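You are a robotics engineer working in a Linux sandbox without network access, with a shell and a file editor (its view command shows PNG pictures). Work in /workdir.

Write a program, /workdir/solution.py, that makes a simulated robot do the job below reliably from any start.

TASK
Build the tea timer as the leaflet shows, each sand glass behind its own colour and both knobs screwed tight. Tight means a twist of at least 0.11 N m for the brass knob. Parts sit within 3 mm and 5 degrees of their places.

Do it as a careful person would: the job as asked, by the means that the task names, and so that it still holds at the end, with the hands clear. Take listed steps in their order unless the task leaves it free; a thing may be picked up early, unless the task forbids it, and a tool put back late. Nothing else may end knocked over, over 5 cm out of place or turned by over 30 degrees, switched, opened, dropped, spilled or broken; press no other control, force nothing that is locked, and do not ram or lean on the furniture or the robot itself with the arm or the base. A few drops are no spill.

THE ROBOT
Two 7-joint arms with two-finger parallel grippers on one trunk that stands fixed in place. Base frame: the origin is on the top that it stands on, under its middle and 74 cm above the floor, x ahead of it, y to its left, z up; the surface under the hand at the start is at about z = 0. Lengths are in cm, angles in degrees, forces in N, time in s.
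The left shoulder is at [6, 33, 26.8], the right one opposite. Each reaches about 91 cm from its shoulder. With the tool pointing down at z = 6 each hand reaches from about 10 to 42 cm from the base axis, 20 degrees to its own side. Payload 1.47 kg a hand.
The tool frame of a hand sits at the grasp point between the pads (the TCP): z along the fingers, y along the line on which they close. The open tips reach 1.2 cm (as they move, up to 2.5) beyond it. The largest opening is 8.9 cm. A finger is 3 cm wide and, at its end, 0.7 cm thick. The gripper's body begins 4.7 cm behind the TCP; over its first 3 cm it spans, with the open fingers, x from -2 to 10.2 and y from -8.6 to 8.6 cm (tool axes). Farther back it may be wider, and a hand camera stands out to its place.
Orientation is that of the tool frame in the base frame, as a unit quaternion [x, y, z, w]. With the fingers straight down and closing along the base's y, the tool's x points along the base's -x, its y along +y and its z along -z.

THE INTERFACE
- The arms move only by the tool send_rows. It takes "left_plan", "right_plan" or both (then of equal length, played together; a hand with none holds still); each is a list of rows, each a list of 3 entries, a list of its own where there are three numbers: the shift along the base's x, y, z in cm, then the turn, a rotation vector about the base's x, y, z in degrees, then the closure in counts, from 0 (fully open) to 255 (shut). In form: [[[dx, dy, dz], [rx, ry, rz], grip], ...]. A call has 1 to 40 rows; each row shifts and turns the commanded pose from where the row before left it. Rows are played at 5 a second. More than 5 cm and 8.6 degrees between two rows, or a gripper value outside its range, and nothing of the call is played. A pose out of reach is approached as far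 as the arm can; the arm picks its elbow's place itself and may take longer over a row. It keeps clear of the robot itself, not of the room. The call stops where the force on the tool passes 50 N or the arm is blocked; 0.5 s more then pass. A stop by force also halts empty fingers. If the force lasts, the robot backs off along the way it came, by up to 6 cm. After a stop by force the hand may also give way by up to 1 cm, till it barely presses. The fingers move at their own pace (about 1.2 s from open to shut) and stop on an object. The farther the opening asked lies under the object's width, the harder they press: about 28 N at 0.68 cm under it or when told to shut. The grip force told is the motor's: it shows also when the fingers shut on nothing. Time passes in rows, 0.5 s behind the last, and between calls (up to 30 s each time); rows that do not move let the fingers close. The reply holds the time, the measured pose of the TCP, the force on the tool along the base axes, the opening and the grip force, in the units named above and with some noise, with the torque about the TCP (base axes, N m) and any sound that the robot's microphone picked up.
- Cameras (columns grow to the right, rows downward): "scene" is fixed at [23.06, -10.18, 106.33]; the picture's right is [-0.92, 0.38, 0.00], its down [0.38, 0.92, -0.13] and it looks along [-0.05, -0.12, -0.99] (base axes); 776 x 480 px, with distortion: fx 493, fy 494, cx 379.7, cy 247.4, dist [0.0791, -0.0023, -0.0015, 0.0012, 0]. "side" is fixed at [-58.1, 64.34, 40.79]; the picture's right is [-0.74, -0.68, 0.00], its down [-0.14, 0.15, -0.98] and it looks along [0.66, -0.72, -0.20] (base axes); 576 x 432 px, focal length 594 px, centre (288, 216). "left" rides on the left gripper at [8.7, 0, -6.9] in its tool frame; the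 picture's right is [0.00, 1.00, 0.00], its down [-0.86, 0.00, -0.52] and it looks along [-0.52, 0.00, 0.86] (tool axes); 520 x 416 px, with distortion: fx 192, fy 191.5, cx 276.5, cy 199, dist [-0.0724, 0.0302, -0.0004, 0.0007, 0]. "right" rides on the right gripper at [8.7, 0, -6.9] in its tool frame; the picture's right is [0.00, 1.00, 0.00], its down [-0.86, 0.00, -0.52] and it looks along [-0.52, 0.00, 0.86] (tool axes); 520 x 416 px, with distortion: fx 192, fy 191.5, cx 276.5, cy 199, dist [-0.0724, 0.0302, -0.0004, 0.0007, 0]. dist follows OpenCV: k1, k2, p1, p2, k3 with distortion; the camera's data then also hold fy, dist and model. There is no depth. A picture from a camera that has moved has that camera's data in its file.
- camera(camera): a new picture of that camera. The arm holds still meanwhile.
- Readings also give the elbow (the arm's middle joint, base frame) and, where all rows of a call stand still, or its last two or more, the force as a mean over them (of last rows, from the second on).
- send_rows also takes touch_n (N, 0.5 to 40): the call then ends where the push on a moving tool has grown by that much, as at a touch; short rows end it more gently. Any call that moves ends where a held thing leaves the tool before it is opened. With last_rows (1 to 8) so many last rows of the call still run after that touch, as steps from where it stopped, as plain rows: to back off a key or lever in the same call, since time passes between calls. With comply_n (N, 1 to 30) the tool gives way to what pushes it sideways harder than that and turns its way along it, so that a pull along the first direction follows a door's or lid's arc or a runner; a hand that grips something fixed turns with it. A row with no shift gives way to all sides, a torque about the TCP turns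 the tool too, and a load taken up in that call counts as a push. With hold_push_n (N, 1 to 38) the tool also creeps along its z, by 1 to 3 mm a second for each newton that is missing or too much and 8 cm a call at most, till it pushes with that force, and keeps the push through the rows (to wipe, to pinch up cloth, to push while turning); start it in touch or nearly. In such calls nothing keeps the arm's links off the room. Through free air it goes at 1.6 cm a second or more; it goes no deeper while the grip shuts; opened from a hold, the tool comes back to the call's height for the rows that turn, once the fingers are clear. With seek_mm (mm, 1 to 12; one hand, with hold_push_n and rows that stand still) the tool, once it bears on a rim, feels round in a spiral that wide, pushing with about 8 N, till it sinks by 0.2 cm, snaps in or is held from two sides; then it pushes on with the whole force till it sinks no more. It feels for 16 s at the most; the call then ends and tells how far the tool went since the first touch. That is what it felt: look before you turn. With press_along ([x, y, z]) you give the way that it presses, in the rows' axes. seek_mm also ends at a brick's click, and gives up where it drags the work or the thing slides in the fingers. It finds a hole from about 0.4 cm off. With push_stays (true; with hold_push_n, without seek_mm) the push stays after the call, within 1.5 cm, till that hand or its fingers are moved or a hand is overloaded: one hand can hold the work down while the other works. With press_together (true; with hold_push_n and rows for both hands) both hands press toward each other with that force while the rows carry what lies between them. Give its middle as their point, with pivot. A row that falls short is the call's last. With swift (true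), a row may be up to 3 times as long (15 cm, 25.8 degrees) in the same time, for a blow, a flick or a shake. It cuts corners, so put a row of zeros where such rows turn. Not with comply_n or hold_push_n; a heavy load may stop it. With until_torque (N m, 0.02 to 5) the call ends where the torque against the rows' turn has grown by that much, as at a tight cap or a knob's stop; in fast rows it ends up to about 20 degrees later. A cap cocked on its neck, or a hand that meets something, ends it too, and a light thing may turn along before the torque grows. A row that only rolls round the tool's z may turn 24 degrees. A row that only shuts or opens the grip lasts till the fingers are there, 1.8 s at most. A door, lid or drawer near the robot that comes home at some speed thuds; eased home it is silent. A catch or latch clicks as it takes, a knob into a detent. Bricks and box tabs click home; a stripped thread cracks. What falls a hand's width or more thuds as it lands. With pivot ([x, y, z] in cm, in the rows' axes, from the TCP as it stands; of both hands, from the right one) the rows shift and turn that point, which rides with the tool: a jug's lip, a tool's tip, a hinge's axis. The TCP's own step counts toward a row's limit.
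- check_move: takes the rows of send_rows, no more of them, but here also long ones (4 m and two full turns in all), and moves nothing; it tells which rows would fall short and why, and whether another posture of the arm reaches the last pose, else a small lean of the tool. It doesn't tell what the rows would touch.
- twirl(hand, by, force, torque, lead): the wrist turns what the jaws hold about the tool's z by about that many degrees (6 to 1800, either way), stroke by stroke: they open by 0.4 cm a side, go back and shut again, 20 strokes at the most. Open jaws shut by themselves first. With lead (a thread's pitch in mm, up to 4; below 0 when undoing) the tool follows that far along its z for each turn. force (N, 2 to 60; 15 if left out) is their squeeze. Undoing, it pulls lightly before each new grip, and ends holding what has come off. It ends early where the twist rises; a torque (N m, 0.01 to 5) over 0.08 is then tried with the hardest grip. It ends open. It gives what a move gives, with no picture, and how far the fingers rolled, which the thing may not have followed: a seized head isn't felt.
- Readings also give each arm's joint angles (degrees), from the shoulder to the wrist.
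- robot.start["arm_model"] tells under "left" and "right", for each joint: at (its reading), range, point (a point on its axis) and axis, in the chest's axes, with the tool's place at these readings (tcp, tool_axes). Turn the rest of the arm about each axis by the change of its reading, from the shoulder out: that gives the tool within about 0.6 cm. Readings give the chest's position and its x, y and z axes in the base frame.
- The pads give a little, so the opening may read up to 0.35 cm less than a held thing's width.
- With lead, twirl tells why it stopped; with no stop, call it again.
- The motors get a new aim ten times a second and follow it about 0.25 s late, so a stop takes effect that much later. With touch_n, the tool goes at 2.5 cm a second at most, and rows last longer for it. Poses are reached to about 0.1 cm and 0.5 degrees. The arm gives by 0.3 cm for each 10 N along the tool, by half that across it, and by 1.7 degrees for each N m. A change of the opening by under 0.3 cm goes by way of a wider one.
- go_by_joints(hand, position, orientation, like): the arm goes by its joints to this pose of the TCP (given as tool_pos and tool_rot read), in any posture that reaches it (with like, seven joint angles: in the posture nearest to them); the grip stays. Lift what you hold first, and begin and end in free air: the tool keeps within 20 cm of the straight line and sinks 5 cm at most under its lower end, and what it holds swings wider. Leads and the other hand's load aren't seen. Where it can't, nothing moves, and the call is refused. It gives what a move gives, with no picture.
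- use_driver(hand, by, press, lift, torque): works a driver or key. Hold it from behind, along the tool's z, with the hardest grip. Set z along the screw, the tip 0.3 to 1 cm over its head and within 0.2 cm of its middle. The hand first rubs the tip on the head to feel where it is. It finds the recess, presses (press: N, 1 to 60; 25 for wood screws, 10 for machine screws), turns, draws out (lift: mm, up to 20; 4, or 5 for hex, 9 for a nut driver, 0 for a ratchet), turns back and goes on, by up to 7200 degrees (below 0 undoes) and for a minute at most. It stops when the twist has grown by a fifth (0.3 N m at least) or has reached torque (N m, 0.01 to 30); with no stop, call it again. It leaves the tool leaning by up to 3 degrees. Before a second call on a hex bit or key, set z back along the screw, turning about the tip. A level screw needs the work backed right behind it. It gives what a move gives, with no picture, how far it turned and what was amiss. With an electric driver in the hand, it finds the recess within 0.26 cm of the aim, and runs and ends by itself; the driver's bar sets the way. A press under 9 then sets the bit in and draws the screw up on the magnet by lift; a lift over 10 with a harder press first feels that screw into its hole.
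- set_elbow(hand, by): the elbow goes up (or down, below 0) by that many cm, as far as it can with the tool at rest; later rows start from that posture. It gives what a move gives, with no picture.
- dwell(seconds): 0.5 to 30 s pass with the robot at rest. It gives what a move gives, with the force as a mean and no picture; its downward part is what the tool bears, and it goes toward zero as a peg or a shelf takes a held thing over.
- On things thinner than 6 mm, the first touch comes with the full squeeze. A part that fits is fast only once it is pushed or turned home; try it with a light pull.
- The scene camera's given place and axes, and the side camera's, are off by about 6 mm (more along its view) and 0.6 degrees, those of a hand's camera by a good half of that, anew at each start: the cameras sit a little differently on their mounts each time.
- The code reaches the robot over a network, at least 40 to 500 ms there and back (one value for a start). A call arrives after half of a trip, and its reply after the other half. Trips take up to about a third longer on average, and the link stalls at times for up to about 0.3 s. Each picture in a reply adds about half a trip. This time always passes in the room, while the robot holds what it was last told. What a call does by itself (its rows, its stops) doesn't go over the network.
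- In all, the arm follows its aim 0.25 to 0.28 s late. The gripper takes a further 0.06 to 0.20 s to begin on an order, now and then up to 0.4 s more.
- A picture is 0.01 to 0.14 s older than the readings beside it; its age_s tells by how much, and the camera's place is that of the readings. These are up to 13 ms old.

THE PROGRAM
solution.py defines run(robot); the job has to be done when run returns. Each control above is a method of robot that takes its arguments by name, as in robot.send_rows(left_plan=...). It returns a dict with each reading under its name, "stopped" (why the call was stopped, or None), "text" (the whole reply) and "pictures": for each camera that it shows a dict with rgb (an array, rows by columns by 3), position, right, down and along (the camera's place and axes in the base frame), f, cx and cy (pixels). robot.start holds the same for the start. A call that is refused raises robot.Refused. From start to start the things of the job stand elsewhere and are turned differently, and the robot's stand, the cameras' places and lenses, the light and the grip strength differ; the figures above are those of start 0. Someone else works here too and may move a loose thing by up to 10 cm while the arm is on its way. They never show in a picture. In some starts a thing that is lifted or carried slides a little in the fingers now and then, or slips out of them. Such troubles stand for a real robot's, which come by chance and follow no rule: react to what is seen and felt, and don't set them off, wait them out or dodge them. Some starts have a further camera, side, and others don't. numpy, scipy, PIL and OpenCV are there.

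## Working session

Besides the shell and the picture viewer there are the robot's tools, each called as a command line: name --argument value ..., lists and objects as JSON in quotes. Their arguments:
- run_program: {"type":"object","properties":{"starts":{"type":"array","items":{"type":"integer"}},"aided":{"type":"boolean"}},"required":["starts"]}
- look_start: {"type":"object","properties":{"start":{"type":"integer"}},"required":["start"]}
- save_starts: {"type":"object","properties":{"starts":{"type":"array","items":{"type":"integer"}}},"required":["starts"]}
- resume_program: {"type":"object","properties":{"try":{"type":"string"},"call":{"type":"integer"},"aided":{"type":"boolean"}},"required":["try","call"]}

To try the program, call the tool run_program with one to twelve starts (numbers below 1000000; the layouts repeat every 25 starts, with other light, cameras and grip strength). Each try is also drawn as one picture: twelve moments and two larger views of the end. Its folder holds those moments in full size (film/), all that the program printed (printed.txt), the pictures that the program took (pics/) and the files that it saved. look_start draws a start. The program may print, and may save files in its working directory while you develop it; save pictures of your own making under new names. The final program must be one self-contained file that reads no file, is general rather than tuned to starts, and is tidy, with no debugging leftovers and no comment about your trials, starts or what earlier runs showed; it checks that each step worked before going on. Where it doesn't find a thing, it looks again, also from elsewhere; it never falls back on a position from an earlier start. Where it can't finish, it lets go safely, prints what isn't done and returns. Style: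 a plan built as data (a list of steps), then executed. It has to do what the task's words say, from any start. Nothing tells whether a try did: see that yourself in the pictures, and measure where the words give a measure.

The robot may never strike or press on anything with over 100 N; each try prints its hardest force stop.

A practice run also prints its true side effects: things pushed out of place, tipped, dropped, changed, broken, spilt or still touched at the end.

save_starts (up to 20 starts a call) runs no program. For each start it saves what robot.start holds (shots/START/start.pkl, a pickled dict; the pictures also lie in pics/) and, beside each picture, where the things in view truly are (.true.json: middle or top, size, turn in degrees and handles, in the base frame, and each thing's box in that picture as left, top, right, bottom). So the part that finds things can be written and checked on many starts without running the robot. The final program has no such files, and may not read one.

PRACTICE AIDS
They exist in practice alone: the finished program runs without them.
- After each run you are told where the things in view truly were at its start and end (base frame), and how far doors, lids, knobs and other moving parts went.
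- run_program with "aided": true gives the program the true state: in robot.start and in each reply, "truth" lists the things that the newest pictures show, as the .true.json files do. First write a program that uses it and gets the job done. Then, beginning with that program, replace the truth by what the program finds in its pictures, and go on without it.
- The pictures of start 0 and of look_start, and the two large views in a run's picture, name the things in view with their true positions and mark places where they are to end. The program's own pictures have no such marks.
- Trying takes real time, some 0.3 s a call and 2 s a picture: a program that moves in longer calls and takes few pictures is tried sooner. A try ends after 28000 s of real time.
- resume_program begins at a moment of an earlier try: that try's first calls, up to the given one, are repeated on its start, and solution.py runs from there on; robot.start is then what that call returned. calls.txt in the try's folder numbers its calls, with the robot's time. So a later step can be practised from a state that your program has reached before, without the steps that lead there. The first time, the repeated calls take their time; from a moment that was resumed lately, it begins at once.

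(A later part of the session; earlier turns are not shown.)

```bash
cd /workdir && cat src/40_shapes.py src/50_vision.py
```

```text
# ---------------------------------------------------------------------------- what the things look like

class Round:
    """A turned solid; its profile lists radius and height of its corners and seams from foot to top."""

    def __init__(self, profile, x=0.0, y=0.0):
        self.at = np.array([x, y, 0])
        self.corners = np.array([(0, profile[0][1]), *profile, (0, profile[-1][1])], float)

    def holds(self, points):
        radius = np.interp(points[..., 2], self.corners[1:-1, 1], self.corners[1:-1, 0], 0, 0)
        return norm((points - self.at)[..., :2]) < radius - 0.03

    def edges(self, eye):
        """Points and directions of the rims and flanks that show from the eye's place."""
        seen = np.array([norm((eye - self.at)[:2]), eye[2]])
        normals = unit(np.diff(self.corners, axis=0)[:, ::-1] * [1, -1])
        found = []
        for i, (radius, z) in enumerate(self.corners[1:-1]):
            points, along = ring(0, 0, z, radius)
            sight = np.column_stack([seen[0] * points[:, 0] / radius - radius, seen[1] - points[:, 2]])
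            below, above = normals[i:i + 2] @ sight.T > 0
            shows = (below != above) | (below & above & (not 0.5 < normals[i] @ normals[i + 1] < 0.9999))
            found.append((points[shows], along[shows]))
        for low, high, normal in zip(self.corners, self.corners[1:], normals):
            reach = low @ normal - normal[1] * seen[1]
            if abs(reach) < normal[0] * seen[0]:
                for side in (1, -1):
                    turn = rot_z(side * math.degrees(math.acos(reach / (normal[0] * seen[0]))))
                    found.append(stroke(turn @ [low[0], 0, low[1]], turn @ [high[0], 0, high[1]]))
        points, along = join(found)
        turn = rot_z(heading(eye - self.at))
        return points @ turn.T + self.at, along @ turn.T


class Slab:
    """A block, of which the edges of the top face and the lines drawn on it count."""

    def __init__(self, length, width, top, lines=()):
        self.half, self.lines = np.array([length, width, top]) / 2, list(lines)

    def holds(self, points):
        return (np.abs(points - self.half * Z) < self.half - 0.02).all(-1)

    def edges(self, eye):
        points, along = oblong(0, 0, 2 * self.half[2], *self.half[:2])
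        side_shows = (unit(eye - points) * np.cross(along, Z)).sum(1)
        distinct = (side_shows < 0.03) | (side_shows > 0.3)
        return join([(points[distinct], along[distinct])] + self.lines)


class Lines:
    """Bare edges that hide nothing."""

    def __init__(self, lines):
        self.lines = lines

    def holds(self, points):
        return np.zeros(points.shape[:-1], bool)

    def edges(self, eye):
        return join(self.lines)


def stroke(start, end):
    count = max(1, round(norm(end - start) / 0.35))
    return start + np.outer((np.arange(count) + 0.5) / count, end - start), np.tile(unit(end - start), (count, 1))


def ring(x, y, z, radius):
    turns = rot_z(np.linspace(0, 360, 12 + 4 * round(4 * radius), endpoint=False))
    return radius * turns[:, :, 0] + [x, y, z], turns[:, :, 1]


def oblong(x, y, z, half_x, half_y):
    corners = np.array([[-1, -1, 0], [1, -1, 0], [1, 1, 0], [-1, 1, 0]]) * [half_x, half_y, 0] + [x, y, z]
    return join([stroke(corners[i - 1], corners[i]) for i in range(4)])


def join(lines):
    return np.vstack([points for points, _ in lines]), np.vstack([along for _, along in lines])


class Shape:
    """Solids, each at a pose, and marks: (stuff, weight, points) where that stuff shows or, below 0, doesn't."""

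    def __init__(self, solids, marks=(), poses=None):
        self.solids, self.poses = solids, poses or [Pose()] * len(solids)
        self.marks = [(stuff, weight, np.array(points, float)) for stuff, weight, points in marks]

    def plus(self, other, pose):
        return Shape(self.solids + other.solids, self.marks, self.poses + [pose @ at for at in other.poses])

    def hides(self, points, eye):
        rays = points[:, None] + unit(eye - points)[:, None] * np.linspace(0.3, 4.2, 28)[:, None] ** 2
        return np.any([solid.holds(at.inv()(rays)).any(1) for solid, at in zip(self.solids, self.poses)], 0)

    def outline(self, eye):
        lines = [solid.edges(at.inv()(eye)) for solid, at in zip(self.solids, self.poses)]
        points, along = join([(at(points), along @ at.r.T) for (points, along), at in zip(lines, self.poses)])
        shows = ~self.hides(points, eye)
        return points[shows], along[shows]


def spots(xs, ys, zs):
    return [(x, y, z) for x in xs for y in ys for z in zs]


BOARD_TOP, BASE_TOP, SOCKET_FLOOR, ROD_TOP, ROW_Y = 0.9, 2.2, 1.4, 12.6, 0.6
GLASS_LENGTH, SPINDLE_LENGTH, BAR_THICKNESS, KNOB_HEIGHT = 10.3, 8.65, 0.8, 1.9
SOCKET_X = {"green": -4, "red": 0, "yellow": 4}
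ROD_X = (-8, 8)
PAGE = Pose(r=rot_vec([63, 0, 0]))

BASE = Shape(
    [Slab(19.6, 7.2, BASE_TOP, [ring(x, ROW_Y, BASE_TOP, 1.115) for x in SOCKET_X.values()]
          + [oblong(x, -1.65, BASE_TOP, 1.75, 0.5) for x in SOCKET_X.values()])]
    + [Round([(0.28, BASE_TOP), (0.28, ROD_TOP - 0.1)], x, ROW_Y) for x in ROD_X],
    [(colour, 0.2, spots([x - 1, x, x + 1], [-1.65], [BASE_TOP])) for colour, x in SOCKET_X.items()]
    + [("white", 0.4, spots([-9, -6.5, 6.5, 9], [-2.6, 0, 2.6], [BASE_TOP])),
       ("white", -0.3, spots([-8, 8], [-5.5, 5.5], [BASE_TOP]))])
GLASSES = {colour: Shape(
    [Round([(1.035, z) for z in (0, 1.8, 8.2, 9.42)] + [(0.81, 9.42), (0.81, 10.02), (0.58, GLASS_LENGTH)])],
    [(colour, 1, spots([-0.5, 0.5], [-0.5, 0.5], [8.7]) + [(0, 0, 10)]),
     (colour, -0.5, spots([-1.7, 1.7], [-1.7, 1.7], [8.7]))]) for colour in SOCKET_X}
SPINDLE = Shape(
    [Round([(0.82, 0), (0.82, SPINDLE_LENGTH), (0.35, SPINDLE_LENGTH), (0.35, SPINDLE_LENGTH + 0.001)])],
    [("hole", 0.5, [(0, 0, SPINDLE_LENGTH)]), ("beech", 0.5, spots([0], [0], [1, 3, 5])),
     ("hole", -0.5, spots([-0.45, 0.45], [-0.45, 0.45], [SPINDLE_LENGTH]))])
BAR = Shape(
    [Slab(19.66, 3.42, BAR_THICKNESS, [ring(x, 0, BAR_THICKNESS, 0.86) for x in SOCKET_X.values()]
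          + [ring(x, 0, BAR_THICKNESS, 0.355) for x in ROD_X])],
    [("hole", 0.6, spots([-8, -4.5, -3.5, -0.5, 0.5, 3.5, 4.5, 8], [0], [BAR_THICKNESS])),
     ("wood", 0.4, spots([-9, -6, -2, 2, 6, 9], [-1, 1], [BAR_THICKNESS])),
     ("hole", -0.8, spots([-8.8, -7.2, -6, -2, 2, 6, 7.2, 8.8], [0], [BAR_THICKNESS]))])
KNOB = Shape(
    [Round([(1.04, 0), (1.04, 1.23), (0.9, 1.56), (0.6, 1.81), (0.25, KNOB_HEIGHT)])],
    [("yellow", 1, spots([-0.5, 0.5], [-0.5, 0.5], [0.9])),
     ("yellow", -1, spots([-1.4, 1.4], [-1.4, 1.4], [0.9]) + [(0, 2, 0.9), (0, -2, 0.9), (2, 0, 0.9), (-2, 0, 0.9)])])
BOARDS = [Shape([Slab(length, width, BOARD_TOP)],
                [("board", 1, oblong(0, 0, BOARD_TOP, length / 2 - 0.7, width / 2 - 0.7)[0][::8]),
                 ("board", -1, oblong(0, 0, BOARD_TOP, length / 2 + 1, width / 2 + 1)[0][::8])])
          for length, width in ((22, 19), (19, 16))]
OPEN_FINGERS = Shape([Lines([stroke(*np.array(ends) * [1, side, 1]) for side in (1, -1) for ends in (
    [(-1, 4.445, 0.95), (1.2, 4.445, 0.95)], [(-1.3, 4.445, 0.6), (-1.3, 4.445, -2.3)],
    [(1.5, 4.75, 1.1), (1.5, 5.3, 1.1)], [(1.5, 5.33, 0.9), (1.5, 5.33, -0.4)])])])
LEAFLET = Shape(
    [Slab(42, 29.7, 0)],
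    [("white", 1, PAGE(spots(range(-20, 21, 5), [1, 3], [0]))),
     ("white", -0.7, spots(range(-20, 21, 5), [-1.5], [0]) + spots([-23, 23], [0.5, 2], [0]))],
    [PAGE @ Pose([0, 14.85, 0])])


def held_glass(colour):
    """A glass as the camera of the hand that holds it sees it: from the side of its x axis."""
    return Shape(GLASSES[colour].solids, [(colour, 1, spots([1], [-0.3, 0.3], [0.5, 1.3, 8.5])),
                                          (colour, -1, spots([1], [-0.3, 0.3], [-0.6, 2.3, 7.9]))])


# ---------------------------------------------------------------------------- seeing

def ramp(values, low, high):
    return np.clip((values - low) / (high - low), 0, 1)


def sample(image, pixels, how=cv2.INTER_LINEAR):
    grid = pixels.astype(np.float32).reshape(-1, pixels.shape[-2], 2)
    return cv2.remap(image, grid, None, how).reshape(pixels.shape[:-1] + image.shape[2:])


def lattice(reach_x, reach_y, reach_z, step):
    return np.array(spots(*(step * np.arange(-round(reach / step), round(reach / step) + 1)
                            for reach in (reach_x, reach_y, reach_z))))


class Lens:
    """What has been learned of one hand's camera: how it sits on its mount, and how it shows the table."""

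    def __init__(self):
        self.mount, self.table, self.calibrated = None, None, False

    def find_place(self, views):
        """Finds where the camera sits from how it sees its own open fingers."""
        own = [View(view.picture, self, Pose()) for view in views]
        fingers = settle(OPEN_FINGERS, [Pose()], own, lattice(0.9, 0.9, 1.4, 0.13))[1]
        self.mount = fit(OPEN_FINGERS, fingers, own, [0.2, 0.2, 0.2, 0, 0, 0.2]).inv() @ self.mount

    def find_aim(self, views, shape, pose):
        """Finds how the camera is turned from views of one thing from several headings; returns its pose."""
        pose = fit(shape, pose, views, [1, 1, 0.1, 0.1, 0.1, 5], reaches=(6, 4, 3, 2, 1.5, 1.5),
                   mount_spread=[0.05, 0.06, 0, 0.5, 0.5, 0])
        self.mount = self.mount.shifted(pose.p[2] * Z)
        self.calibrated = bool(likeness(shape, pose.at_height(0), views)[0] > 0.5)
        return pose.at_height(0)


class View:
    """One picture from a hand's camera."""

    def __init__(self, picture, lens, tool, gap=None):
        self.picture, self.lens, self.tool = picture, lens, tool
        self.image = picture["rgb"].astype(np.float32)
        if lens.mount is None:
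            axes = np.column_stack([picture[name] for name in ("right", "down", "along")])
            lens.mount = tool.inv() @ Pose(picture["position"], Rotation.from_matrix(axes).as_matrix())
        self.focal = np.array([picture["f"], picture.get("fy", picture["f"])])
        self.centre = np.array([picture["cx"], picture["cy"]])
        self.distortion = picture.get("dist", np.zeros(5))
        self.free = np.ones(self.image.shape[:2], np.float32)
        for corners in [] if gap is None else self.fingers(gap):
            cv2.fillConvexPoly(self.free, cv2.convexHull(self.project(tool(corners)).round().astype(np.int32)), 0)
        self.free[int(self.project(tool([3, 0, -4.7]))[1]):] = 0
        if lens.table is None:
            pixels = self.project(np.array(spots(range(10, 35), range(-45, 45), [0])))
            lens.table = np.median(sample(self.image, pixels)[sample(self.free, pixels) > 0.99], 0)
        self.stuff, self.grain = self.sort_colours(), self.edge_field()

    @staticmethod
    def fingers(gap):
        """Corners of blocks round the fingers, in the tool's frame."""
        half, tip = gap / 2, finger_reach(gap) + 0.2
        pad = spots([-1.6, 1.6], [half - 0.05, half + 1], [tip]) + spots([-1.6, 1.6], [half - 0.05, half + 1.5], [-2])
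        link = spots([-1.2, 1.5], [half + 0.3, half + 2], [tip - 3.9]) + spots([-1, 0.7], [half + 1, half + 6], [-4.7])
        return [np.array(part) * [1, side, 1] for part in (pad, link) for side in (1, -1)]

    @property
    def eye(self):
        return self.tool @ self.lens.mount

    def project(self, points, eye=None):
        local = (eye or self.eye).inv()(points)
        depth = np.maximum(local[..., 2], 0.3 * norm(local))
        x, y = local[..., 0] / depth, local[..., 1] / depth
        k1, k2, p1, p2, k3 = self.distortion
        r = x * x + y * y
        grow = 1 + r * (k1 + r * (k2 + r * k3)) + 99 * (local[..., 2] < 0)
        return np.stack([x * grow + 2 * p1 * x * y + p2 * (r + 2 * x * x),
                         y * grow + p1 * (r + 2 * y * y) + 2 * p2 * x * y], -1) * self.focal + self.centre

    def sort_colours(self):
        """For each kind of stuff, how much each pixel looks like it, judged against the table's wood."""
        log = np.log((cv2.GaussianBlur(self.image, (0, 0), 0.6) + 6) / (self.lens.table + 6))
        light, red, warm = log[..., 1], log[..., 0] - log[..., 1], log[..., 1] - log[..., 2]
        dip = cv2.morphologyEx(log[..., 0], cv2.MORPH_BLACKHAT, cv2.getStructuringElement(cv2.MORPH_ELLIPSE, (21, 21)))
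        plain = ramp(np.abs(red - 0.04), 0.3, 0.15)
        return {"green": ramp(red, -0.3, -0.55), "red": ramp(red, 0.25, 0.55),
                "yellow": plain * ramp(warm, 0.28, 0.55),
                "beech": plain * ramp(warm, 0.04, 0.14) * ramp(warm, 0.55, 0.4),
                "wood": plain * ramp(warm, -0.1, -0.03) * ramp(warm, 0.55, 0.4),
                "white": ramp(np.abs(red + 0.17), 0.1, 0.05) * ramp(warm, -0.1, -0.17) * ramp(light, -0.8, -0.5),
                "board": ramp(np.abs(red - 0.04), 0.14, 0.08) * ramp(warm, 0.02, -0.05) * ramp(light, -0.15, -0.35),
                "hole": ramp(dip, 0.15, 0.6)}

    def edge_field(self):
        """The direction of the edge at each pixel as a doubled angle, as long as the edge is distinct."""
        log = np.log(self.image + 12)
        log = cv2.GaussianBlur(2 * log - log.mean(-1, keepdims=True), (0, 0), 0.8)
        down, right = np.gradient(log, axis=(0, 1))
        tensor = np.stack([right * right - down * down, 2 * right * down, right * right + down * down], -1).mean(2)
        tensor = cv2.GaussianBlur(tensor, (0, 0), 0.7)
        return tensor[..., :2] / (tensor[..., 2:] + 0.04 ** 2) * self.free[..., None]

    def outline(self, shape, pose):
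        """The shape's edge points that this picture shows, their pixels, and the edges' normals there."""
        points, along = shape.outline(pose.inv()(self.eye.p))
        pixels = self.project(pose(points))
        normals = unit(self.project(pose(points + 0.01 * along)) - pixels)[:, ::-1] * [1, -1]
        shows = sample(self.free, pixels[:, None] + normals[:, None] * [[-2], [2]]).min(1) > 0.99
        return points[shows], pixels[shows], normals[shows]

    def edges_near(self, pixels, normals, reach):
        """Where the clearest edge lies along each normal, and how distinct it is."""
        steps = np.arange(-reach - 1, reach + 1.1, 0.25)
        lines = pixels[:, None] + normals[:, None] * steps[:, None]
        sideways = 0.6 * normals[:, None, ::-1] * [1, -1]
        colours = np.mean([sample(self.image, lines + k * sideways, cv2.INTER_CUBIC) for k in (-1, 0, 1)], 0)
        slope, steps = norm(colours[:, 6:] - colours[:, :-6]), steps[4:-4]
        before, here, after = slope[:, :-2], slope[:, 1:-1], slope[:, 2:]
        peaks = here * ((here >= before) & (here > after))
        best = np.arange(len(pixels)), np.argmax(peaks * np.exp(-0.5 * (steps / reach) ** 2), 1)
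        offset = steps[best[1]] + 0.125 * ((before - after) / np.minimum(before - 2 * here + after, -1e-3))[best]
        distinct = ramp(peaks[best] / (norm(colours.mean(1)) + 60), 0.03, 0.12)
        return pixels + normals * np.clip(offset, -reach, reach)[:, None], distinct

    def weight(self, points):
        return np.minimum((30 / norm(points - self.eye.p)) ** 2, 1)


def likeness(shape, pose, views, shifts=np.zeros((1, 3))):
    """How well the pictures show the shape at a pose moved by each of the shifts: by edges, and by colours."""
    sums, counts = np.zeros((1 + len(shape.marks), len(shifts))), np.full(1 + len(shape.marks), 1e-3)
    for view in views:
        points, _, normals = view.outline(shape, pose)
        if len(points) < 8:
            continue
        doubled = np.column_stack([normals[:, 0] ** 2 - normals[:, 1] ** 2, 2 * normals.prod(1)])
        seen = [(sample(view.grain, view.project(pose(points) + shifts[:, None])) * doubled).sum(-1)]
        for stuff, _, marks in shape.marks:
            shows = sample(view.free, view.project(pose(marks))) > 0.99
            seen.append(sample(view.stuff[stuff], view.project(pose(marks) + shifts[:, None]))[:, shows])
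        sums += view.weight(pose.p) * np.array([values.sum(1) for values in seen])
        counts += view.weight(pose.p) * np.array([values.shape[1] for values in seen])
    means = sums / counts[:, None]
    return means[0], np.array([weight for _, weight, _ in shape.marks]) @ means[1:]


def settle(shape, poses, views, shifts):
    """Of some poses, each moved by each of the shifts, the one that the pictures show best, behind its score."""
    scores = np.array([np.mean(likeness(shape, pose, views, shifts), 0) for pose in poses])
    i, j = np.unravel_index(scores.argmax(), scores.shape)
    return scores[i, j], poses[i].shifted(shifts[j])


def fit(shape, pose, views, spread, frame=None, reaches=(3, 2, 1.5, 1.5), mount_spread=(0,) * 6):
    """The pose at which the shape's outline lies on the pictures' edges.

    The spread tells how far the given pose may be off, along and about the frame's axes. With a
    mount_spread, the camera's place on the hand is fitted too.
    """
    lens, mount, frame = views[0].lens, views[0].lens.mount, frame or Pose(pose.p)
    spread = np.diag([*spread, *mount_spread])
    spread = spread[spread.any(1)]
    values = np.zeros(len(spread))

    def apply(trial):
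        change = trial @ spread
        lens.mount = nudged(mount, change[6:], Pose())
        return nudged(pose, change[:6], frame)

    def misses(trial):
        at = apply(trial)
        return np.concatenate([((view.project(at(points)) - edges) * normals).sum(1)
                               for view, points, normals, edges, _ in matches])

    for reach in reaches:
        outlines = [(view, *view.outline(shape, apply(values))) for view in views]
        matches = [(view, points, normals, *view.edges_near(pixels, normals, reach))
                   for view, points, pixels, normals in outlines if len(points)]
        if not matches:
            break
        distinct, miss = np.concatenate([match[4] for match in matches]), misses(values)
        slopes = np.column_stack([misses(values + step) - miss for step in 1e-3 * np.eye(len(values))]) / 1e-3
        change = 0 * values
        for _ in range(6):
            weighted = slopes.T * distinct / (1 + ((miss + slopes @ change) / (0.3 * reach)) ** 2)
            change = -np.linalg.solve(weighted @ slopes + np.eye(len(values)), weighted @ miss + values)
        values = values + change
    return apply(values)


class Search:
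    """Looks for things all over a patch of the table, in some pictures."""
    STEP = 0.3

    def __init__(self, views, low, high):
        self.views, self.layers = views, {}
        self.grid = np.stack(np.meshgrid(*(np.arange(a, b, self.STEP) for a, b in zip(low[:2], high[:2])), [0.0],
                                         indexing="ij"), -1)[:, :, 0]

    def layer(self, stuff, z):
        """How much each place at one height looks like some stuff, over all pictures."""
        if (stuff, z) not in self.layers:
            total, weights = 0, 0.1
            for view in self.views:
                pixels = view.project(self.grid + z * Z)
                weight = sample(view.free, pixels) * view.weight(self.grid + z * Z)
                total, weights = total + weight * sample(view.stuff[stuff], pixels), weights + weight
            self.layers[stuff, z] = (total / weights).astype(np.float32)
        return self.layers[stuff, z]

    def guesses(self, shape, rests, count):
        """The poses, each one of the rests moved along the table, at which the shape's colours fit best."""
        best, which = np.full(self.grid.shape[:2], -9, np.float32), np.zeros(self.grid.shape[:2], int)
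        for i, rest in enumerate(rests):
            score = np.zeros_like(best)
            for stuff, weight, marks in shape.marks:
                for x, y, z in rest(marks):
                    shift = np.array([[1, 0, -y / self.STEP], [0, 1, -x / self.STEP]])
                    score += weight / len(marks) * cv2.warpAffine(self.layer(stuff, round(z / 0.3) * 0.3), shift,
                                                                  best.shape[::-1])
            which[score > best] = i
            best = np.maximum(best, score)
        peaks = np.argwhere(best >= np.maximum(cv2.dilate(best, np.ones((9, 9))), 0.15))
        peaks = sorted(map(tuple, peaks), key=lambda peak: -best[peak])[:count]
        return [rests[which[peak]].shifted(self.grid[peak]) for peak in peaks]

    def find(self, shape, rests, turn_step=360, count=6):
        """Scores and poses of what may be this shape, the likeliest first."""
        found = []
        for rest in rests:
            turned = [flat_pose(0, 0, yaw) @ rest for yaw in range(0, 360, turn_step)]
            turns = np.linspace(-0.6, 0.6, 5) * turn_step if turn_step < 360 else [0]
            for guess in self.guesses(shape, turned, count):
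                poses = [Pose(guess.p, rot_z(turn) @ guess.r) for turn in turns]
                found.append(settle(shape, poses, self.views, lattice(0.6, 0.6, 0, 0.15)))
        apart = []
        for score, pose in sorted(found, key=lambda entry: -entry[0]):
            if all(norm(pose.p - other.p) > 2 for _, other in apart):
                apart.append((score, pose))
        return apart
```

```bash
cd /workdir && cat src/60_cell.py src/70_skills.py src/80_plan.py
```

```text
# ---------------------------------------------------------------------------- the things and where they are

# shape and blocks: what it looks like and the room it takes; rests: how it may stand at the table's origin;
# turn_step: in what steps its heading is searched; holder: the room taken by what it stands in at first.
Kind = namedtuple("Kind", "shape blocks rests turn_step holder", defaults=(360, []))
ON_TABLE_OR_BOARD = [Pose(), Pose(BOARD_TOP * Z)]
SURE = 0.55
TABLE = [0, -78], [64, 78]


def post(radius, height, x=0.0, y=0.0):
    return box(Pose(), [x, y, height / 2], [0, 0, max(height / 2 - 0.7 * radius, 0)], radius)


def slab(length, width, top, x=0.0):
    return box(Pose(), [x, 0, top / 2], [length / 2, width / 2, abs(top) / 2])


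KINDS = {
    "base": Kind(BASE, [slab(19.6, 7.2, BASE_TOP)] + [post(0.3, ROD_TOP, x, ROW_Y) for x in ROD_X], [Pose()], 6),
    "leaflet": Kind(LEAFLET, [box(PAGE, [0, 14.85, -3], [21, 14.85, 3], 0.3)], [Pose()], 3),
    "large board": Kind(BOARDS[0], [slab(22, 19, BOARD_TOP)], [Pose()], 4),
    "small board": Kind(BOARDS[1], [slab(19, 16, BOARD_TOP)], [Pose()], 4),
    **{f"{colour} glass": Kind(shape, [post(1.05, GLASS_LENGTH)], ON_TABLE_OR_BOARD, holder=[slab(3, 3, 0.5)])
       for colour, shape in GLASSES.items()},
    "top bar": Kind(BAR, [slab(19.6, 3.4, BAR_THICKNESS)], [Pose(2.1 * Z)] + ON_TABLE_OR_BOARD, 4,
                    [slab(1.4, 4.8, top, x) for x in (-5, 5) for top in (0.4, -1.2)]),
    **dict.fromkeys(("first spindle", "second spindle"),
                    Kind(SPINDLE, [post(0.82, SPINDLE_LENGTH)], ON_TABLE_OR_BOARD, holder=[post(0.3, 5)])),
    **dict.fromkeys(("first knob", "second knob"), Kind(KNOB, [post(1.04, KNOB_HEIGHT)], ON_TABLE_OR_BOARD)),
}


def moved(blocks, pose):
    return [block._replace(pose=pose @ block.pose) for block in blocks]


class Cell:
    """The robot, and what it knows of the things in front of it."""

    def __init__(self, robot):
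        self.robot, self.readings = robot, robot.start
        self.arms = {hand: Arm(self, hand) for hand in SHOULDER}
        self.lenses = {hand: Lens() for hand in SHOULDER}
        self.worker = self.arms["right"]
        self.places = {}    # the poses of loose things
        self.fitted = {}    # the poses of fitted parts on the base
        self.holders = []

    def call(self, name, **arguments):
        reply = getattr(self.robot, name)(**arguments)
        if "left_tool_pos" in reply:
            self.readings = reply
        return reply

    def boxes(self, skip=()):
        poses = {**self.places, **{name: self.places["base"] @ at for name, at in self.fitted.items()}}
        return [box(Pose(), [0, 0, -50], [200, 200, 50])] + self.holders + [
            block for name, pose in poses.items() if name not in skip for block in moved(KINDS[name].blocks, pose)]

    def walls(self):
        """How far ahead, to the left and to the right the arms may go."""
        ahead = self.places["leaflet"].p[0] + 21.5 if "leaflet" in self.places else 50
        side = self.places["base"].p[1] if "base" in self.places else None
        return np.array([ahead, 47, 47] if side is None else [ahead, max(64 + side, 47), max(64 - side, 47)])

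    def timer(self):
        """The shape of the timer as far as it is built."""
        shape = BASE
        for name, at in self.fitted.items():
            shape = shape.plus(KINDS[name].shape, at)
        return shape

    # ---- looking

    def look(self, arm):
        arm.send([STILL])
        picture = self.call("camera", camera=arm.hand)["pictures"][arm.hand]
        return View(picture, self.lenses[arm.hand], arm.pose, arm.gap + 0.1)

    def look_from(self, arm, poses, roll=0):
        """A view from the handiest of some poses, in a list that is empty where none of them can be had."""
        stances = arm.stances([Option(pose) for pose in poses], arm.gap, self.boxes(), arm.load, roll, arm.joints)
        option = arm.take_up(stances)
        if not option:
            return []
        arm.move(option.pose)
        return [self.look(arm)]

    def sweep(self, arm):
        """Views of the whole table."""
        side = 1 if arm.hand == "right" else -1
        return [view for y, lean in ((-32, 0), (-20, 15), (-7, 0), (10, 15), (24, 0))
                for view in self.look_from(arm, [Pose([30, side * y, 32], pointing_down(0) @ rot_y(lean))])]

    def circle(self, arm, spot, count=3):
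        """Views of a spot from some sides."""
        views = []
        for turn in range(count):
            headings = [arm.pose.yaw + (70 if turn else 0) + change for change in (0, 25, -25, 50, -140)]
            poses = [arm.stage(Pose(spot + rot_z(yaw) @ (5 * X), pointing_down(yaw))) for yaw in headings]
            views += self.look_from(arm, poses)
        return views

    def calibrate(self, arm):
        """Turns the open hand over the base, once, to learn how its camera sits."""
        lens = self.lenses[arm.hand]
        if lens.calibrated:
            return []
        arm.set_gap(FULL_GAP)
        poses = [arm.stage(Pose(self.places["base"].p, pointing_down(yaw))).at_height(19) for yaw in range(0, 360, 30)]
        views, middle = self.look_from(arm, poses, roll=110), arm.aim
        if not views:
            raise Trouble(f"the {arm.hand} hand can't look at the base")
        for way in (1, -1):
            turned = (Pose(middle.p, rot_z(way * angle) @ middle.r) for angle in (110, 80, 50))
            goal = next(filter(arm.is_clear, turned), None)
            if goal:
                arm.move(goal, turn_step=20)
                views.append(self.look(arm))
                arm.move(middle, turn_step=20)
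        lens.find_place(views)
        if not self.find("base", Search(views, middle.p - 25, middle.p + 25)):
            raise Missing("base")
        self.places["base"] = lens.find_aim(views, self.timer(), self.places["base"])
        return views

    # ---- finding things

    def is_free(self, name, pose):
        """Whether a thing could be at this pose, given where the others are."""
        if name == "leaflet":
            return pose.r[0, 1] > 0.7
        if name.endswith("board"):
            return all(norm(pose.p - at.p) > 15 for other, at in self.places.items()
                       if other.endswith("board") and other != name)
        others = [block for block in self.boxes([name, *self.fitted] if name == "base" else [name])
                  if all(block is not holder for holder in self.holders)]
        return gap_to_boxes(pose(KINDS[name].blocks[0].pose.p)[None], 0, others) > 0.3

    def find(self, name, search):
        """Looks for a thing all through a search; notes its place if it is found."""
        kind = KINDS[name]
        shape = self.timer() if name == "base" else kind.shape
        for score, pose in search.find(shape, kind.rests, kind.turn_step):
            if score > SURE - 0.1 * (name == "base") and self.is_free(name, pose):
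                self.places[name] = fit(shape, pose, search.views, [1, 1, 0, 0, 0, 3 * (kind.turn_step < 360)])
                return True
        return False

    def find_all(self, names, views):
        """Looks for things all over the table; returns the names of those that aren't found."""
        search = Search(views, *TABLE)
        return [name for name in names if not self.find(name, search)]

    def confirm(self, name, views, reach=0.9):
        """Whether the newest view shows a thing about where it is thought to be; if so its place is refined."""
        kind, pose = KINDS[name], self.places[name]
        shape = self.timer() if name == "base" else kind.shape
        turns = (0, -2, 2) if kind.turn_step < 360 else (0,)
        pose = settle(shape, [Pose(pose.p, rot_z(turn) @ pose.r) for turn in turns], views,
                      lattice(reach, reach, 0, 0.15))[1]
        pose = fit(shape, pose, views, [1, 1, 0, 0, 0, 3 * (len(turns) > 1)])
        edges, colours = likeness(shape, pose, views[-1:])
        if edges[0] < 0.4 or (colours[0] < 0.3 and name != "base"):
            return False
        self.places[name] = pose
        return True

    def find_again(self, name):
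        """Looks for a thing round its last place, and then all over the table."""
        arm, spot = self.worker, self.places[name].p
        for _ in range(2):
            views = self.circle(arm, spot)
            if self.find(name, Search(views, spot - 16, spot + 16)):
                return
            if not self.find_all([name], views + self.sweep(arm)):
                return
        raise Trouble(f"the {name} is nowhere to be seen")

    def survey(self):
        """Sends the arms to rest, and finds the base, the leaflet, the boards and all parts."""
        left, right = self.arms["left"], self.arms["right"]
        for arm in sorted(self.arms.values(), key=lambda arm: abs(arm.pose.p[1])):
            arm.move(arm.aim.at_height(max(arm.aim.p[2], 34)))
        for arm in (left, right, left):
            arm.travel(arm.rest_joints())
        views = []
        for arm in (right, left, right):
            seen = self.sweep(arm)
            views += seen
            if seen and not self.lenses[arm.hand].calibrated:
                self.lenses[arm.hand].find_place(seen)
            missing = self.find_all(["leaflet", "base"], views)
            if not missing:
                with suppress(Missing):
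                    views += self.calibrate(arm)
                missing = self.find_all([name for name in KINDS if name != "base"], views)
            if not missing:
                self.holders = [block for name, at in self.places.items() for block in moved(KINDS[name].holder, at)]
                return
        raise Trouble(f"not in sight: {', '.join(missing)}")


# ---------------------------------------------------------------------------- handling the parts

# width: what the fingers close on; grips: (cost, the tool's pose on the part); body: spheres round the part;
# meets and seats: the heights of its foot where it first meets the timer and where it comes to rest on it.
Part = namedtuple("Part", "width height grips headings body meets seats")
ANY_HEADING = range(0, 360, 15)
REACH = 2.45
GENTLE, FIRM = 2.5, 9
SNUG, TIGHT, TIGHTEST = 0.07, 0.135, 0.19


def grips(tip, leans, offsets=(0,), lean_cost=0.2):
    """Grips with the finger tips this far above a part's foot."""
    return [(abs(offset) / 1.3 + lean_cost * abs(lean),
             Pose([offset, 0, tip + 1.5 * abs(math.sin(math.radians(lean))) * (tip < 1)],
                  pointing_down(0) @ rot_y(lean)) @ Pose(-REACH * Z)) for lean in leans for offset in offsets]


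GLASS_PART = Part(2.07, GLASS_LENGTH, grips(7.35, (0, 15, -15)), ANY_HEADING, beads(Z, 8 * Z, 1.0, 5),
                  BASE_TOP, SOCKET_FLOOR)
SPINDLE_PART = Part(1.64, SPINDLE_LENGTH, grips(6.0, (0, 15, -15)), ANY_HEADING, beads(Z, 7 * Z, 0.8, 5),
                    ROD_TOP, BASE_TOP)
BAR_PART = Part(3.4, BAR_THICKNESS, grips(-0.8, (0, 25, -25), (0, 2.5, -2.5)), (0, 180),
                beads([-8.7, 0, 0.4], [8.7, 0, 0.4], 1.6, 9), ROD_TOP, BASE_TOP + SPINDLE_LENGTH)
KNOB_PART = Part(2.07, KNOB_HEIGHT, grips(0.2, (0, 15, -15), lean_cost=0.4), ANY_HEADING, beads(Z, Z, 1.0, 1),
                 ROD_TOP, ROD_TOP - 0.3)
# Where a part is tried in turn, along and across the fingers, until it goes in.
TRIES = [(0, 0), (0.12, 0), (-0.12, 0), (0, 0), (0, 0.12), (0, -0.12), (0.25, 0), (-0.25, 0),
         (0.14, 0.12), (-0.14, -0.12), (0.14, -0.12), (-0.14, 0.12), (0.38, 0), (-0.38, 0)]


class Handling:
    """The way of one part, from where it stands to its seat on the timer."""

    def __init__(self, cell, name, part, x):
        self.cell, self.name, self.part = cell, name, part
        self.seat = Pose([x, ROW_Y, part.seats])
        self.arm, self.grip = cell.worker, None

    @property
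    def opening(self):
        return self.part.width + 1.3

    @property
    def pose(self):
        """Where the held part is."""
        return self.arm.pose @ self.grip.inv()

    def body(self, grip):
        spheres = np.array(self.part.body)
        return np.column_stack([grip.inv()(spheres[:, :3]), spheres[:, 3]])

    def stances(self, arm, pose, grip, gap, then=None):
        options = [Option(pose @ flat_pose(0, 0, yaw) @ grip, note=flat_pose(0, 0, yaw)) for yaw in self.part.headings]
        return arm.stances(options, gap, self.cell.boxes([self.name]), self.body(grip), then=then)

    def choices(self):
        """Each arm with each grip behind what that costs, cheapest first."""
        return sorted(((cost + (arm.hand == "left") + 2 * (arm is not self.cell.worker), arm, grip)
                       for cost, grip in self.part.grips for arm in self.cell.arms.values()), key=lambda c: c[0])

    def choose_grip(self):
        """The arm, the grip and the stances for picking that serve best for both ends of the way."""
        cell, best = self.cell, (np.inf, None)
        for cost, arm, grip in self.choices():
            if cost + 0.5 > best[0]:
                break
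            there = self.stances(arm, cell.places["base"] @ self.seat, grip, self.part.width + 0.8)
            if there and cost + there[0].cost < best[0]:
                here = self.stances(arm, cell.places[self.name], grip, self.opening, there[0].joints)
                if here and cost + there[0].cost + here[0].cost < best[0]:
                    best = cost + there[0].cost + here[0].cost, (arm, grip, here)
        if not best[1]:
            raise Trouble(f"no arm can take the {self.name} to its place")
        return best[1]

    def pick(self):
        cell = self.cell
        self.arm, grip, stances = arm, _, _ = self.choose_grip()
        cell.calibrate(arm)
        arm.set_gap(self.opening + 1.5)
        option = arm.take_up(stances)
        if not option:
            raise Trouble(f"the {arm.hand} arm finds no way to the {self.name}")
        hover = option.pose.at_height(cell.places[self.name].p[2] + self.part.height + 5)
        arm.move(hover)
        if not cell.confirm(self.name, [cell.look(arm)]):
            raise Missing(self.name)
        stands = cell.places[self.name] @ option.note
        goal = stands @ grip
        arm.set_gap(self.opening)
        if arm.move(goal.at_height(hover.p[2] - 1.5), goal, step=0.5, touch_n=GENTLE):
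            if arm.pose.p[2] > goal.p[2] + 0.3:
                raise Trouble(f"the fingers met something beside the {self.name}")
            arm.move(arm.aim.shifted(0.15 * Z))
        arm.set_gap(0)
        if abs(arm.gap - self.part.width + 0.15) > 0.35:
            raise Trouble(f"the fingers missed the {self.name}")
        self.grip = stands.inv() @ arm.pose
        self.grip.p[1] = 0
        arm.load = self.body(self.grip)
        arm.move(arm.aim.shifted(5 * Z), step=1)

    def look_at_part(self, view):
        """Checks how the part sits in the fingers, where it may have slid down or swung."""
        shape, pose = KINDS[self.name].shape, self.pose
        if self.part is GLASS_PART:
            shape = held_glass(self.name.split()[0])
        pads = Pose(self.arm.pose(1.5 * Z), pose.r)
        turns = np.array([0] if self.part is KNOB_PART else [0, -1.5, 1.5, -3, 3, -4.5, 4.5, -6, 6, -8, 8, -10, 10])
        slides = np.arange(-1.5, 0.35, 0.1)
        scores = np.array([np.mean(likeness(shape, nudged(pose, [0, 0, 0, 0, turn, 0], pads), [view],
                                            np.outer(slides, Z)), 0) for turn in turns])
        scores -= 0.008 * np.abs(turns)[:, None] + 0.08 * np.abs(slides)
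        i, j = np.unravel_index(scores.argmax(), scores.shape)
        seen = fit(shape, nudged(pose, [0, 0, slides[j], 0, turns[i], 0], pads), [view],
                   [0.07, 0.03, 0.3, 0.1, 1.5 * (len(turns) > 1), 0.3], pads)
        self.note("in hand", scores[0, 15], scores.max(), (pose.inv() @ seen).p, turn_of((pose.inv() @ seen).r))
        if likeness(shape, seen, [view])[0] > 0.4 and (norm(seen.p - pose.p) > 0.18 or (pose.inv() @ seen).tilt > 1.5):
            self.grip = seen.inv() @ self.arm.pose

    def bring_to_seat(self):
        """Brings the part to just over its seat; returns the seat as it is turned for this grip."""
        cell, arm = self.cell, self.arm
        option = arm.take_up(self.stances(arm, cell.places["base"] @ self.seat, self.grip, self.part.width + 0.8,
                                          arm.joints))
        if not option:
            raise Trouble(f"the {arm.hand} arm finds no way to the base")
        seat = self.seat @ option.note
        if self.part is BAR_PART:
            aside = next(filter(arm.is_clear, (arm.aim @ Pose(by * Y) for by in (11, -11, 8, -8))), None)
            arm.move(aside or arm.aim)
        view = cell.look(arm)
        if not cell.confirm("base", [view]):
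            raise Missing("base")
        self.look_at_part(view)
        goal = cell.places["base"] @ seat.at_height(self.part.meets + 1.5) @ self.grip
        arm.move(goal.at_height(arm.aim.p[2]), goal)
        view = cell.look(arm)
        if self.part is not BAR_PART and not cell.confirm("base", [view], 0.3):
            raise Missing("base")
        self.look_at_part(view)
        return seat

    def is_caught(self):
        """Whether the held part is hemmed in to both sides, as a knob is by the end of its rod."""
        arm, rest, along = self.arm, self.arm.aim, self.pose.r[:, 0]
        pushes = []
        for side in (1, -1):
            arm.move(rest.shifted(0.06 * Z + side * 0.2 * along), step=0.1)
            pushes.append(arm.force() @ along)
        arm.move(rest, step=0.1)
        self.note("caught", np.array(pushes))
        return pushes[1] - pushes[0] > 2.5

    def insert(self):
        """Lowers the part on to its seat, lightly and again a little aside, until it goes in."""
        arm, part, seat = self.arm, self.part, self.bring_to_seat()
        for along, across in TRIES:
            goal = self.cell.places["base"] @ seat @ Pose([along, across, 0]) @ self.grip
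            meeting = goal.shifted((part.meets - part.seats) * Z)
            arm.move(arm.aim.at_height(meeting.p[2] + 0.6), meeting.shifted(0.6 * Z))
            arm.move(meeting.shifted(-1.2 * Z), step=0.12, touch_n=GENTLE)
            depth = meeting.p[2] - arm.pose.p[2]
            self.note("tap", along, across, "depth", depth, "miss", ((goal @ self.grip.inv()).inv() @ self.pose).p[:2])
            if depth > 0.1 and self.is_caught() if part is KNOB_PART else depth > 0.5:
                return goal
        raise Trouble(f"the {self.name} doesn't go in")

    def release(self):
        self.arm.set_gap(self.part.width + 0.8)
        self.grip, self.arm.load = None, NO_LOAD

    def check(self, seat):
        """Lifts the hand off, and looks whether the part sits in its place."""
        cell, arm, shape = self.cell, self.arm, KINDS[self.name].shape
        cell.places[self.name], cell.fitted[self.name] = cell.places["base"] @ seat, seat
        arm.move(arm.aim.shifted(3 * Z), step=1)
        arm.move(arm.aim.shifted(5 * Z))
        arm.set_gap(self.opening + 1.5)
        view = cell.look(arm)
        cell.confirm("base", [view])
        pose = cell.places["base"] @ seat
        seen = settle(shape, [pose], [view], lattice(0, 0, 1, 0.1))[1]
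        seen = fit(shape, seen, [view], [0.04, 0.04, 0.5, 0.5, 0.5, 0.3])
        self.note("check", np.ravel(likeness(shape, seen, [view])), seen.p - pose.p, terr(self.name, pose))
        if likeness(shape, seen, [view])[0] < 0.4:
            del cell.fitted[self.name]
            raise Missing(self.name)
        return seen.p[2] - pose.p[2]

    def put_on(self):
        if not self.grip:
            self.pick()
        self.arm.move(self.insert().shifted(-0.4 * Z), step=0.4, touch_n=FIRM)
        self.note("seated", self.pose.p[2] - self.part.seats)
        if self.pose.p[2] > self.part.seats + 0.3:
            raise Trouble(f"the {self.name} doesn't go all the way down")
        self.release()
        self.check(self.seat)

    def stroke_range(self, axis):
        """Poses of the tool round a knob's axis, clockwise, as far both ways as the arm can turn."""
        arm, skip, ways = self.arm, ["base", self.name, *self.cell.fitted], []
        for way in (1, -1):
            poses = [nudged(arm.aim, [0, 0, 0, 0, 0, way * angle], Pose(axis)) for angle in range(8, 210, 8)]
            ways.append(poses[:arm.clear_for(poses, skip)])
        while len(ways[0]) + len(ways[1]) > 26:
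            max(ways, key=len).pop()
        self.note("range", len(ways[0]) * 8, len(ways[1]) * 8)
        return ways[0][::-1] + [arm.aim] + ways[1]

    def wind_back(self, stroke):
        now = min(range(len(stroke)), key=lambda i: norm(turn_of(stroke[i].r @ self.arm.aim.r.T)))
        self.arm.move(*stroke[now::-1], turn_step=8.5)

    def turn(self, stroke, torque, step=8.5):
        """Turns the held knob through a stroke, bearing down a little; tells whether the twist stopped it."""
        return self.arm.move(*(pose.shifted(-0.12 * Z) for pose in stroke[1:]), turn_step=step, until_torque=torque)

    def start_thread(self):
        if not self.grip:
            self.pick()
        self.insert()
        stroke = self.stroke_range(self.pose.p)
        self.wind_back(stroke)
        self.turn(stroke, SNUG)
        self.release()
        self.check(self.seat)

    def tighten(self):
        cell, seat = self.cell, self.seat.at_height(BAR_PART.seats + BAR_THICKNESS)
        if self.name not in cell.fitted:
            self.start_thread()
        arm, grip, stances = self.choose_turning_grip(seat.shifted(0.35 * Z))
        self.arm = arm
        cell.calibrate(arm)
        option = arm.take_up(stances)
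        if not option:
            raise Trouble(f"the {arm.hand} arm finds no way to the {self.name}")
        arm.move(option.pose.shifted(5 * Z))
        if not cell.confirm("base", [cell.look(arm)]):
            raise Missing("base")
        knob = cell.places["base"] @ seat.shifted(0.35 * Z) @ option.note
        arm.set_gap(self.opening)
        arm.move((knob @ grip).shifted(3 * Z), knob @ grip, step=1)
        stroke, snug = self.stroke_range(knob.p), False
        for _ in range(400 // max(len(stroke) - 1, 5)):
            self.wind_back(stroke)
            arm.set_gap(0 if snug else self.part.width - 0.55)
            if arm.gap < self.part.width - 0.4:
                break
            if snug and self.turn(stroke[:7], TIGHT, 2):
                self.release()
                self.wind_back(stroke)
                arm.set_gap(0)
                r = self.turn(stroke[:5], TIGHTEST, 2)
                self.note("tight", _, r, arm.reading("grip_force"))
                self.release()
                if self.check(seat) > 0.3:
                    raise Trouble(f"the {self.name} jams on its thread")
                return
            if snug: self.note("false snug", _)
            snug = not snug and self.turn(stroke, SNUG)
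            self.release()
        self.release()
        self.check(self.seat)
        raise Trouble(f"the {self.name} doesn't get tight")

    def choose_turning_grip(self, seat):
        """The arm, the grip and the stances at a knob on its rod that leave the most room to turn."""
        cell, best = self.cell, (np.inf, None)
        for cost, arm, grip in self.choices():
            if cost + 0.5 > best[0]:
                break
            stances = self.stances(arm, cell.places["base"] @ seat, grip, self.opening)
            yaws = np.array([stance.option.note.yaw for stance in stances])
            rolls = np.array([stance.joints[6] for stance in stances])
            stances = sorted((stance._replace(cost=stance.cost + 0.8 * (9 - np.sum(
                (np.abs(wrap(yaws - yaw)) < 65) & (np.abs(rolls - roll) < 90))))
                for stance, yaw, roll in zip(stances, yaws, rolls)), key=lambda stance: stance.cost)
            if stances and cost + stances[0].cost < best[0]:
                best = cost + stances[0].cost, (arm, grip, stances)
        if not best[1]:
            raise Trouble(f"no arm can turn the {self.name}")
        self.note("turning", best[0], best[1][0].hand, 180 - best[1][1].tilt)
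        return best[1]

    def recover(self, trouble):
        """Gets the hand clear after a trouble, and looks for what has gone astray."""
        arm, astray = self.arm, getattr(trouble, "name", None)
        if self.grip and arm.gap < self.part.width - 0.6:
            astray, self.cell.places[self.name] = self.name, flat_pose(*self.pose.p[:2])
            self.release()
        if not self.grip:
            arm.set_gap(max(arm.gap, self.part.width + 0.8))
        arm.withdraw()
        if not self.grip:
            arm.set_gap(FULL_GAP)
        if astray:
            self.cell.find_again(astray)


# ---------------------------------------------------------------------------- the plan

Step = namedtuple("Step", "action name part x")
PLAN = [
    Step(Handling.put_on, "green glass", GLASS_PART, SOCKET_X["green"]),
    Step(Handling.put_on, "red glass", GLASS_PART, SOCKET_X["red"]),
    Step(Handling.put_on, "yellow glass", GLASS_PART, SOCKET_X["yellow"]),
    Step(Handling.put_on, "first spindle", SPINDLE_PART, ROD_X[0]),
    Step(Handling.put_on, "second spindle", SPINDLE_PART, ROD_X[1]),
    Step(Handling.put_on, "top bar", BAR_PART, 0),
    Step(Handling.tighten, "first knob", KNOB_PART, ROD_X[0]),
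    Step(Handling.tighten, "second knob", KNOB_PART, ROD_X[1]),
]
ATTEMPTS = 5


def carry_out(cell, step):
    handling = Handling(cell, step.name, step.part, step.x)
    for attempt in range(1, ATTEMPTS + 1):
        try:
            return step.action(handling)
        except Trouble as trouble:
            log("TROUBLE", trouble)
            if attempt == ATTEMPTS:
                raise
            handling.recover(trouble)


def run(robot):
    cell = Cell(robot)
    cell.survey()
    for step in PLAN:
        carry_out(cell, step)
    cell.worker.withdraw()
```

```bash
cd /workdir && cat dev/trace.py dev/mk.sh dev/rv.py dev/vd.py dev/ed.py dev/env.py dev/sheet.py; ls runs | tail -12; du -sh runs; df -h . | tail -1
```

```text
# ======================= development trace (not part of the final program)
import pickle,time,traceback,builtins
np.set_printoptions(precision=2,suppress=True,linewidth=200)
_LOG=open('log.txt','w');_PICS=[];_STATE={};_C=[None]
def log(*a):
    c=_C[0];builtins.print(c.n,'%.0fs'%c.readings['time_s'],*['%.2f'%x if isinstance(x,float) else x for x in a],file=_LOG,flush=True)
def print(*a): log('PRINT',*a);builtins.print(*a)
_TN={'base':'timer base','top bar':'top bar','leaflet':'tea timer leaflet','large board':'spindle board','small board':'sand glass board'}
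def _tn(name): return _TN.get(name) or ('spindle' if 'spindle' in name else 'brass knob' if 'knob' in name else name.replace(' ',' sand '))
def _mid(name): return [0,9.65,13.25] if name=='leaflet' else [0,0,6.3 if name=='base' else KINDS[name].blocks[0].pose.p[2]]
def terr(name,pose):
    T=[t for t in _C[0].T if t['name']==_tn(name)]
    if not T: return ''
    t=min(T,key=lambda t:norm(pose(_mid(name))-t['centre']))
    return 'T-est %s tilt %s'%(np.array(t['centre'])-pose(_mid(name)),t.get('tilt'))+(' yaw %.1f'%wrap(t['yaw']-pose.yaw) if name=='base' else '')
_init,_call,_look,_confirm,_find=Cell.__init__,Cell.call,Cell.look,Cell.confirm,Cell.find
def _i(s,robot): s.n=0;s.T=robot.start.get('truth',[]);_C[0]=s;_init(s,robot)
def _c(s,name,**k):
    s.n+=1
    try: r=_call(s,name,**k)
    except s.robot.Refused as e: log('REFUSED',name,str(e)[:80]);raise
    s.T=r.get('truth',s.T)
    extra=[l[:110] for l in r['text'].split('\n') if not l.startswith(('left_','right_','time_s','chest','left joints allow','right joints allow','taken','head pan','every row','truth')) and 'asked' not in l]
    if extra: log(name,extra)
    return r
def _l(s,arm,*a,**k):
    v=_look(s,arm,*a,**k);p=dict(v.picture);p['png']=cv2.imencode('.png',p.pop('rgb'))[1]
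    _PICS.append(dict(n=s.n,tag=traceback.extract_stack()[-2].name,hand=arm.hand,pic=p,tool=(v.tool.p,v.tool.r),gap=arm.gap,truth=s.T,state=_state(s)));return v
def _pr(p): return None if p is None else (p.p,p.r)
def _state(s): return dict(places={k:_pr(p) for k,p in s.places.items()},fitted={k:_pr(p) for k,p in s.fitted.items()},lenses={h:(_pr(l.mount),l.table,l.calibrated) for h,l in s.lenses.items()},holders=[(_pr(b.pose),b.half,b.rounding) for b in s.holders],worker=s.worker.hand,readings={k:v for k,v in s.readings.items() if k.startswith(('left_','right_','time'))})
def _cf(s,name,views,*a,**k):
    old=s.places[name];r=_confirm(s,name,views,*a,**k);p=s.places[name]
    log('confirm',name,r,np.ravel(likeness(s.timer() if name=='base' else KINDS[name].shape,p,views[-1:])),'d',(p.p-old.p)[:2],'%.1f'%wrap(p.yaw-old.yaw),terr(name,p));return r
def _f(s,name,search):
    r=_find(s,name,search);p=s.places.get(name)
    if not r or s.holders: log('find',name,r,*([np.ravel(likeness(KINDS[name].shape,p,search.views)),p.p,p.tilt,terr(name,p)] if r else []))
    return r
Cell.__init__,Cell.call,Cell.look,Cell.confirm,Cell.find=_i,_c,_l,_cf,_f
Handling.note=lambda s,*a: log(s.name,*a,terr(s.name,s.pose) if s.grip else '')
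_cg=Handling.choose_grip
def _g(s,*a,**k):
    _STATE[s.cell.n]=dict(_state(s.cell),name=s.name);t=time.process_time();r=_cg(s,*a,**k)
    log('=====',s.name,r[0].hand,'lean %.0f'%(180-r[1].tilt),r[1].p,r[2][0].cost,r[2][0].joints.round(),'cpu %.0f'%(time.process_time()-t));return r
Handling.choose_grip=_g
_run=run
def run(robot):
    try: _run(robot)
    except Exception: log('EXC',traceback.format_exc()[-700:])
    finally:
        log('end');pickle.dump(_PICS,open('pics.pkl','wb'));pickle.dump(_STATE,open('state.pkl','wb'))
cd /workdir; cat src/*.py dev/trace.py $@ > solution.py; python -c "compile(open('solution.py').read(),'s','exec')"
exec(open('/workdir/dev/vd.py').read())
def rviews(run,want=lambda d:True):
    run=os.path.basename(glob.glob('/workdir/runs/'+run)[-1]);out=[]
    for d in pics(run):
        if not want(d): continue
        st=d['state'];L=Lens();m,L.table,L.calibrated=st['lenses'][d['hand']];L.mount=Pose(*m)
        v=View(d['pic'],L,Pose(*d['tool']),d['gap']+.1);v.d=d;v.n=d['n'];v.tag=d['tag'];v.T=d['truth']
        v.places={k:Pose(*p) for k,p in st['places'].items()};v.fitted={k:Pose(*p) for k,p in st['fitted'].items()};out.append(v)
    return out
def full(run,ns,name='a',k=1,cols=3):
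    V=rviews(run,lambda d:d['n'] in ns);sheet([cv2.resize(v.image[:335]*1.3,None,fx=k,fy=k) for v in V],name,min(cols,len(V)),['%d %s'%(v.n,v.tag) for v in V])
exec(open('/workdir/dev/env.py').read())
sys.path.insert(0,'/workdir/dev')
from data import pics
from sheet import sheet
import os
RUNS=sorted(os.path.basename(os.path.dirname(f)) for f in glob.glob('/workdir/runs/01[59]*/pics.pkl'))
def views(run,want=lambda d:True):
    L={'left':Lens(),'right':Lens()};out=[]
    for d in pics(run):
        if d['tag']!='rest' and not want(d): continue
        v=View(d['pic'],L[d['hand']],Pose(*d['tool']),d['gap']);v.d=d;v.tag=d['tag'];v.hand=d['hand'];v.T=d.get('truth');out.append(v)
    return out
def tp(t): return flat_pose(*t['centre'][:2],t['yaw'],t['foot_top_z'][0])
def draw(v,items,crop=None,k=4,gain=1,half=40):
    im=(v.image*gain).clip(0,255).astype(np.uint8);o=np.zeros(2)
    if crop is not None:
        o=np.round(v.project(crop))-half;im=cv2.warpAffine(im,np.array([[1,0,-o[0]],[0,1,-o[1]]]),(2*half,2*half))
    im=cv2.resize(im,None,fx=k,fy=k,interpolation=cv2.INTER_CUBIC)
    for (s,p),c in zip(items,[(0,255,255),(255,0,255),(0,0,255)]*9):
        for u in v.outline(s,p)[1]: cv2.circle(im,tuple(np.round((u-o+.5)*k-.5).astype(int).tolist()),1 if k>2 else 0,c,-1)
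    return im
FREE=[1,1,.3,.3,.3,5]
def calibrated(run):
    V=views(run);B=tp(V[4].T['timer base0'])
    for h in('left','right'):
        C=[v for v in V if v.tag=='cal' and v.hand==h]
        if C: C[0].b=C[0].lens.calibrate(C,B)
    return V
def shp(k): return GLASSES[k.split()[0]] if 'glass' in k else SPINDLE if 'spin' in k else BAR if 'bar' in k else KNOB
def sub(f,a,b,n=None):
    s=open(f).read();assert a in s,(f,a);assert n or s.count(a)==1,('many',f,a);open(f,'w').write(s.replace(a,b))
def cut(f,a,b,new):
    s=open(f).read();i=s.index(a);j=s.index(b,i) if b else len(s);open(f,'w').write(s[:i]+new+s[j:])
import glob,sys,pickle,json,time
exec(compile(''.join(open(f).read() for f in sorted(glob.glob('/workdir/src/*.py'))),'/workdir/dev/all.py','exec'))
open('/workdir/dev/all.py','w').write(''.join(open(f).read() for f in sorted(glob.glob('/workdir/src/*.py'))))
np.set_printoptions(precision=2,suppress=True,linewidth=200)
import cv2,numpy as np
def sheet(ims,name,cols=3,labels=None):
    h=max(i.shape[0] for i in ims);w=max(i.shape[1] for i in ims);rows=-(-len(ims)//cols)
    S=np.zeros((rows*h,cols*w,3),np.uint8)
    for k,i in enumerate(ims):
        if i.ndim==2: i=np.dstack([i]*3)
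        i=np.ascontiguousarray(np.clip(i,0,255).astype(np.uint8)[:,:,::-1])
        if labels: cv2.putText(i,str(labels[k]),(3,14),0,.45,(255,255,0),1)
        S[k//cols*h:k//cols*h+i.shape[0],k%cols*w:k%cols*w+i.shape[1]]=i
    cv2.imwrite('/workdir/pics/'+name+'.png',S)
019_start124
020_start20
021_start20
022_start20
023_start20
024_start20
025_start103
025_start104
025_start109
025_start110
025_start114
025_start127
956M	runs
/dev/vda        252G  2.5G   79G   4% /
```

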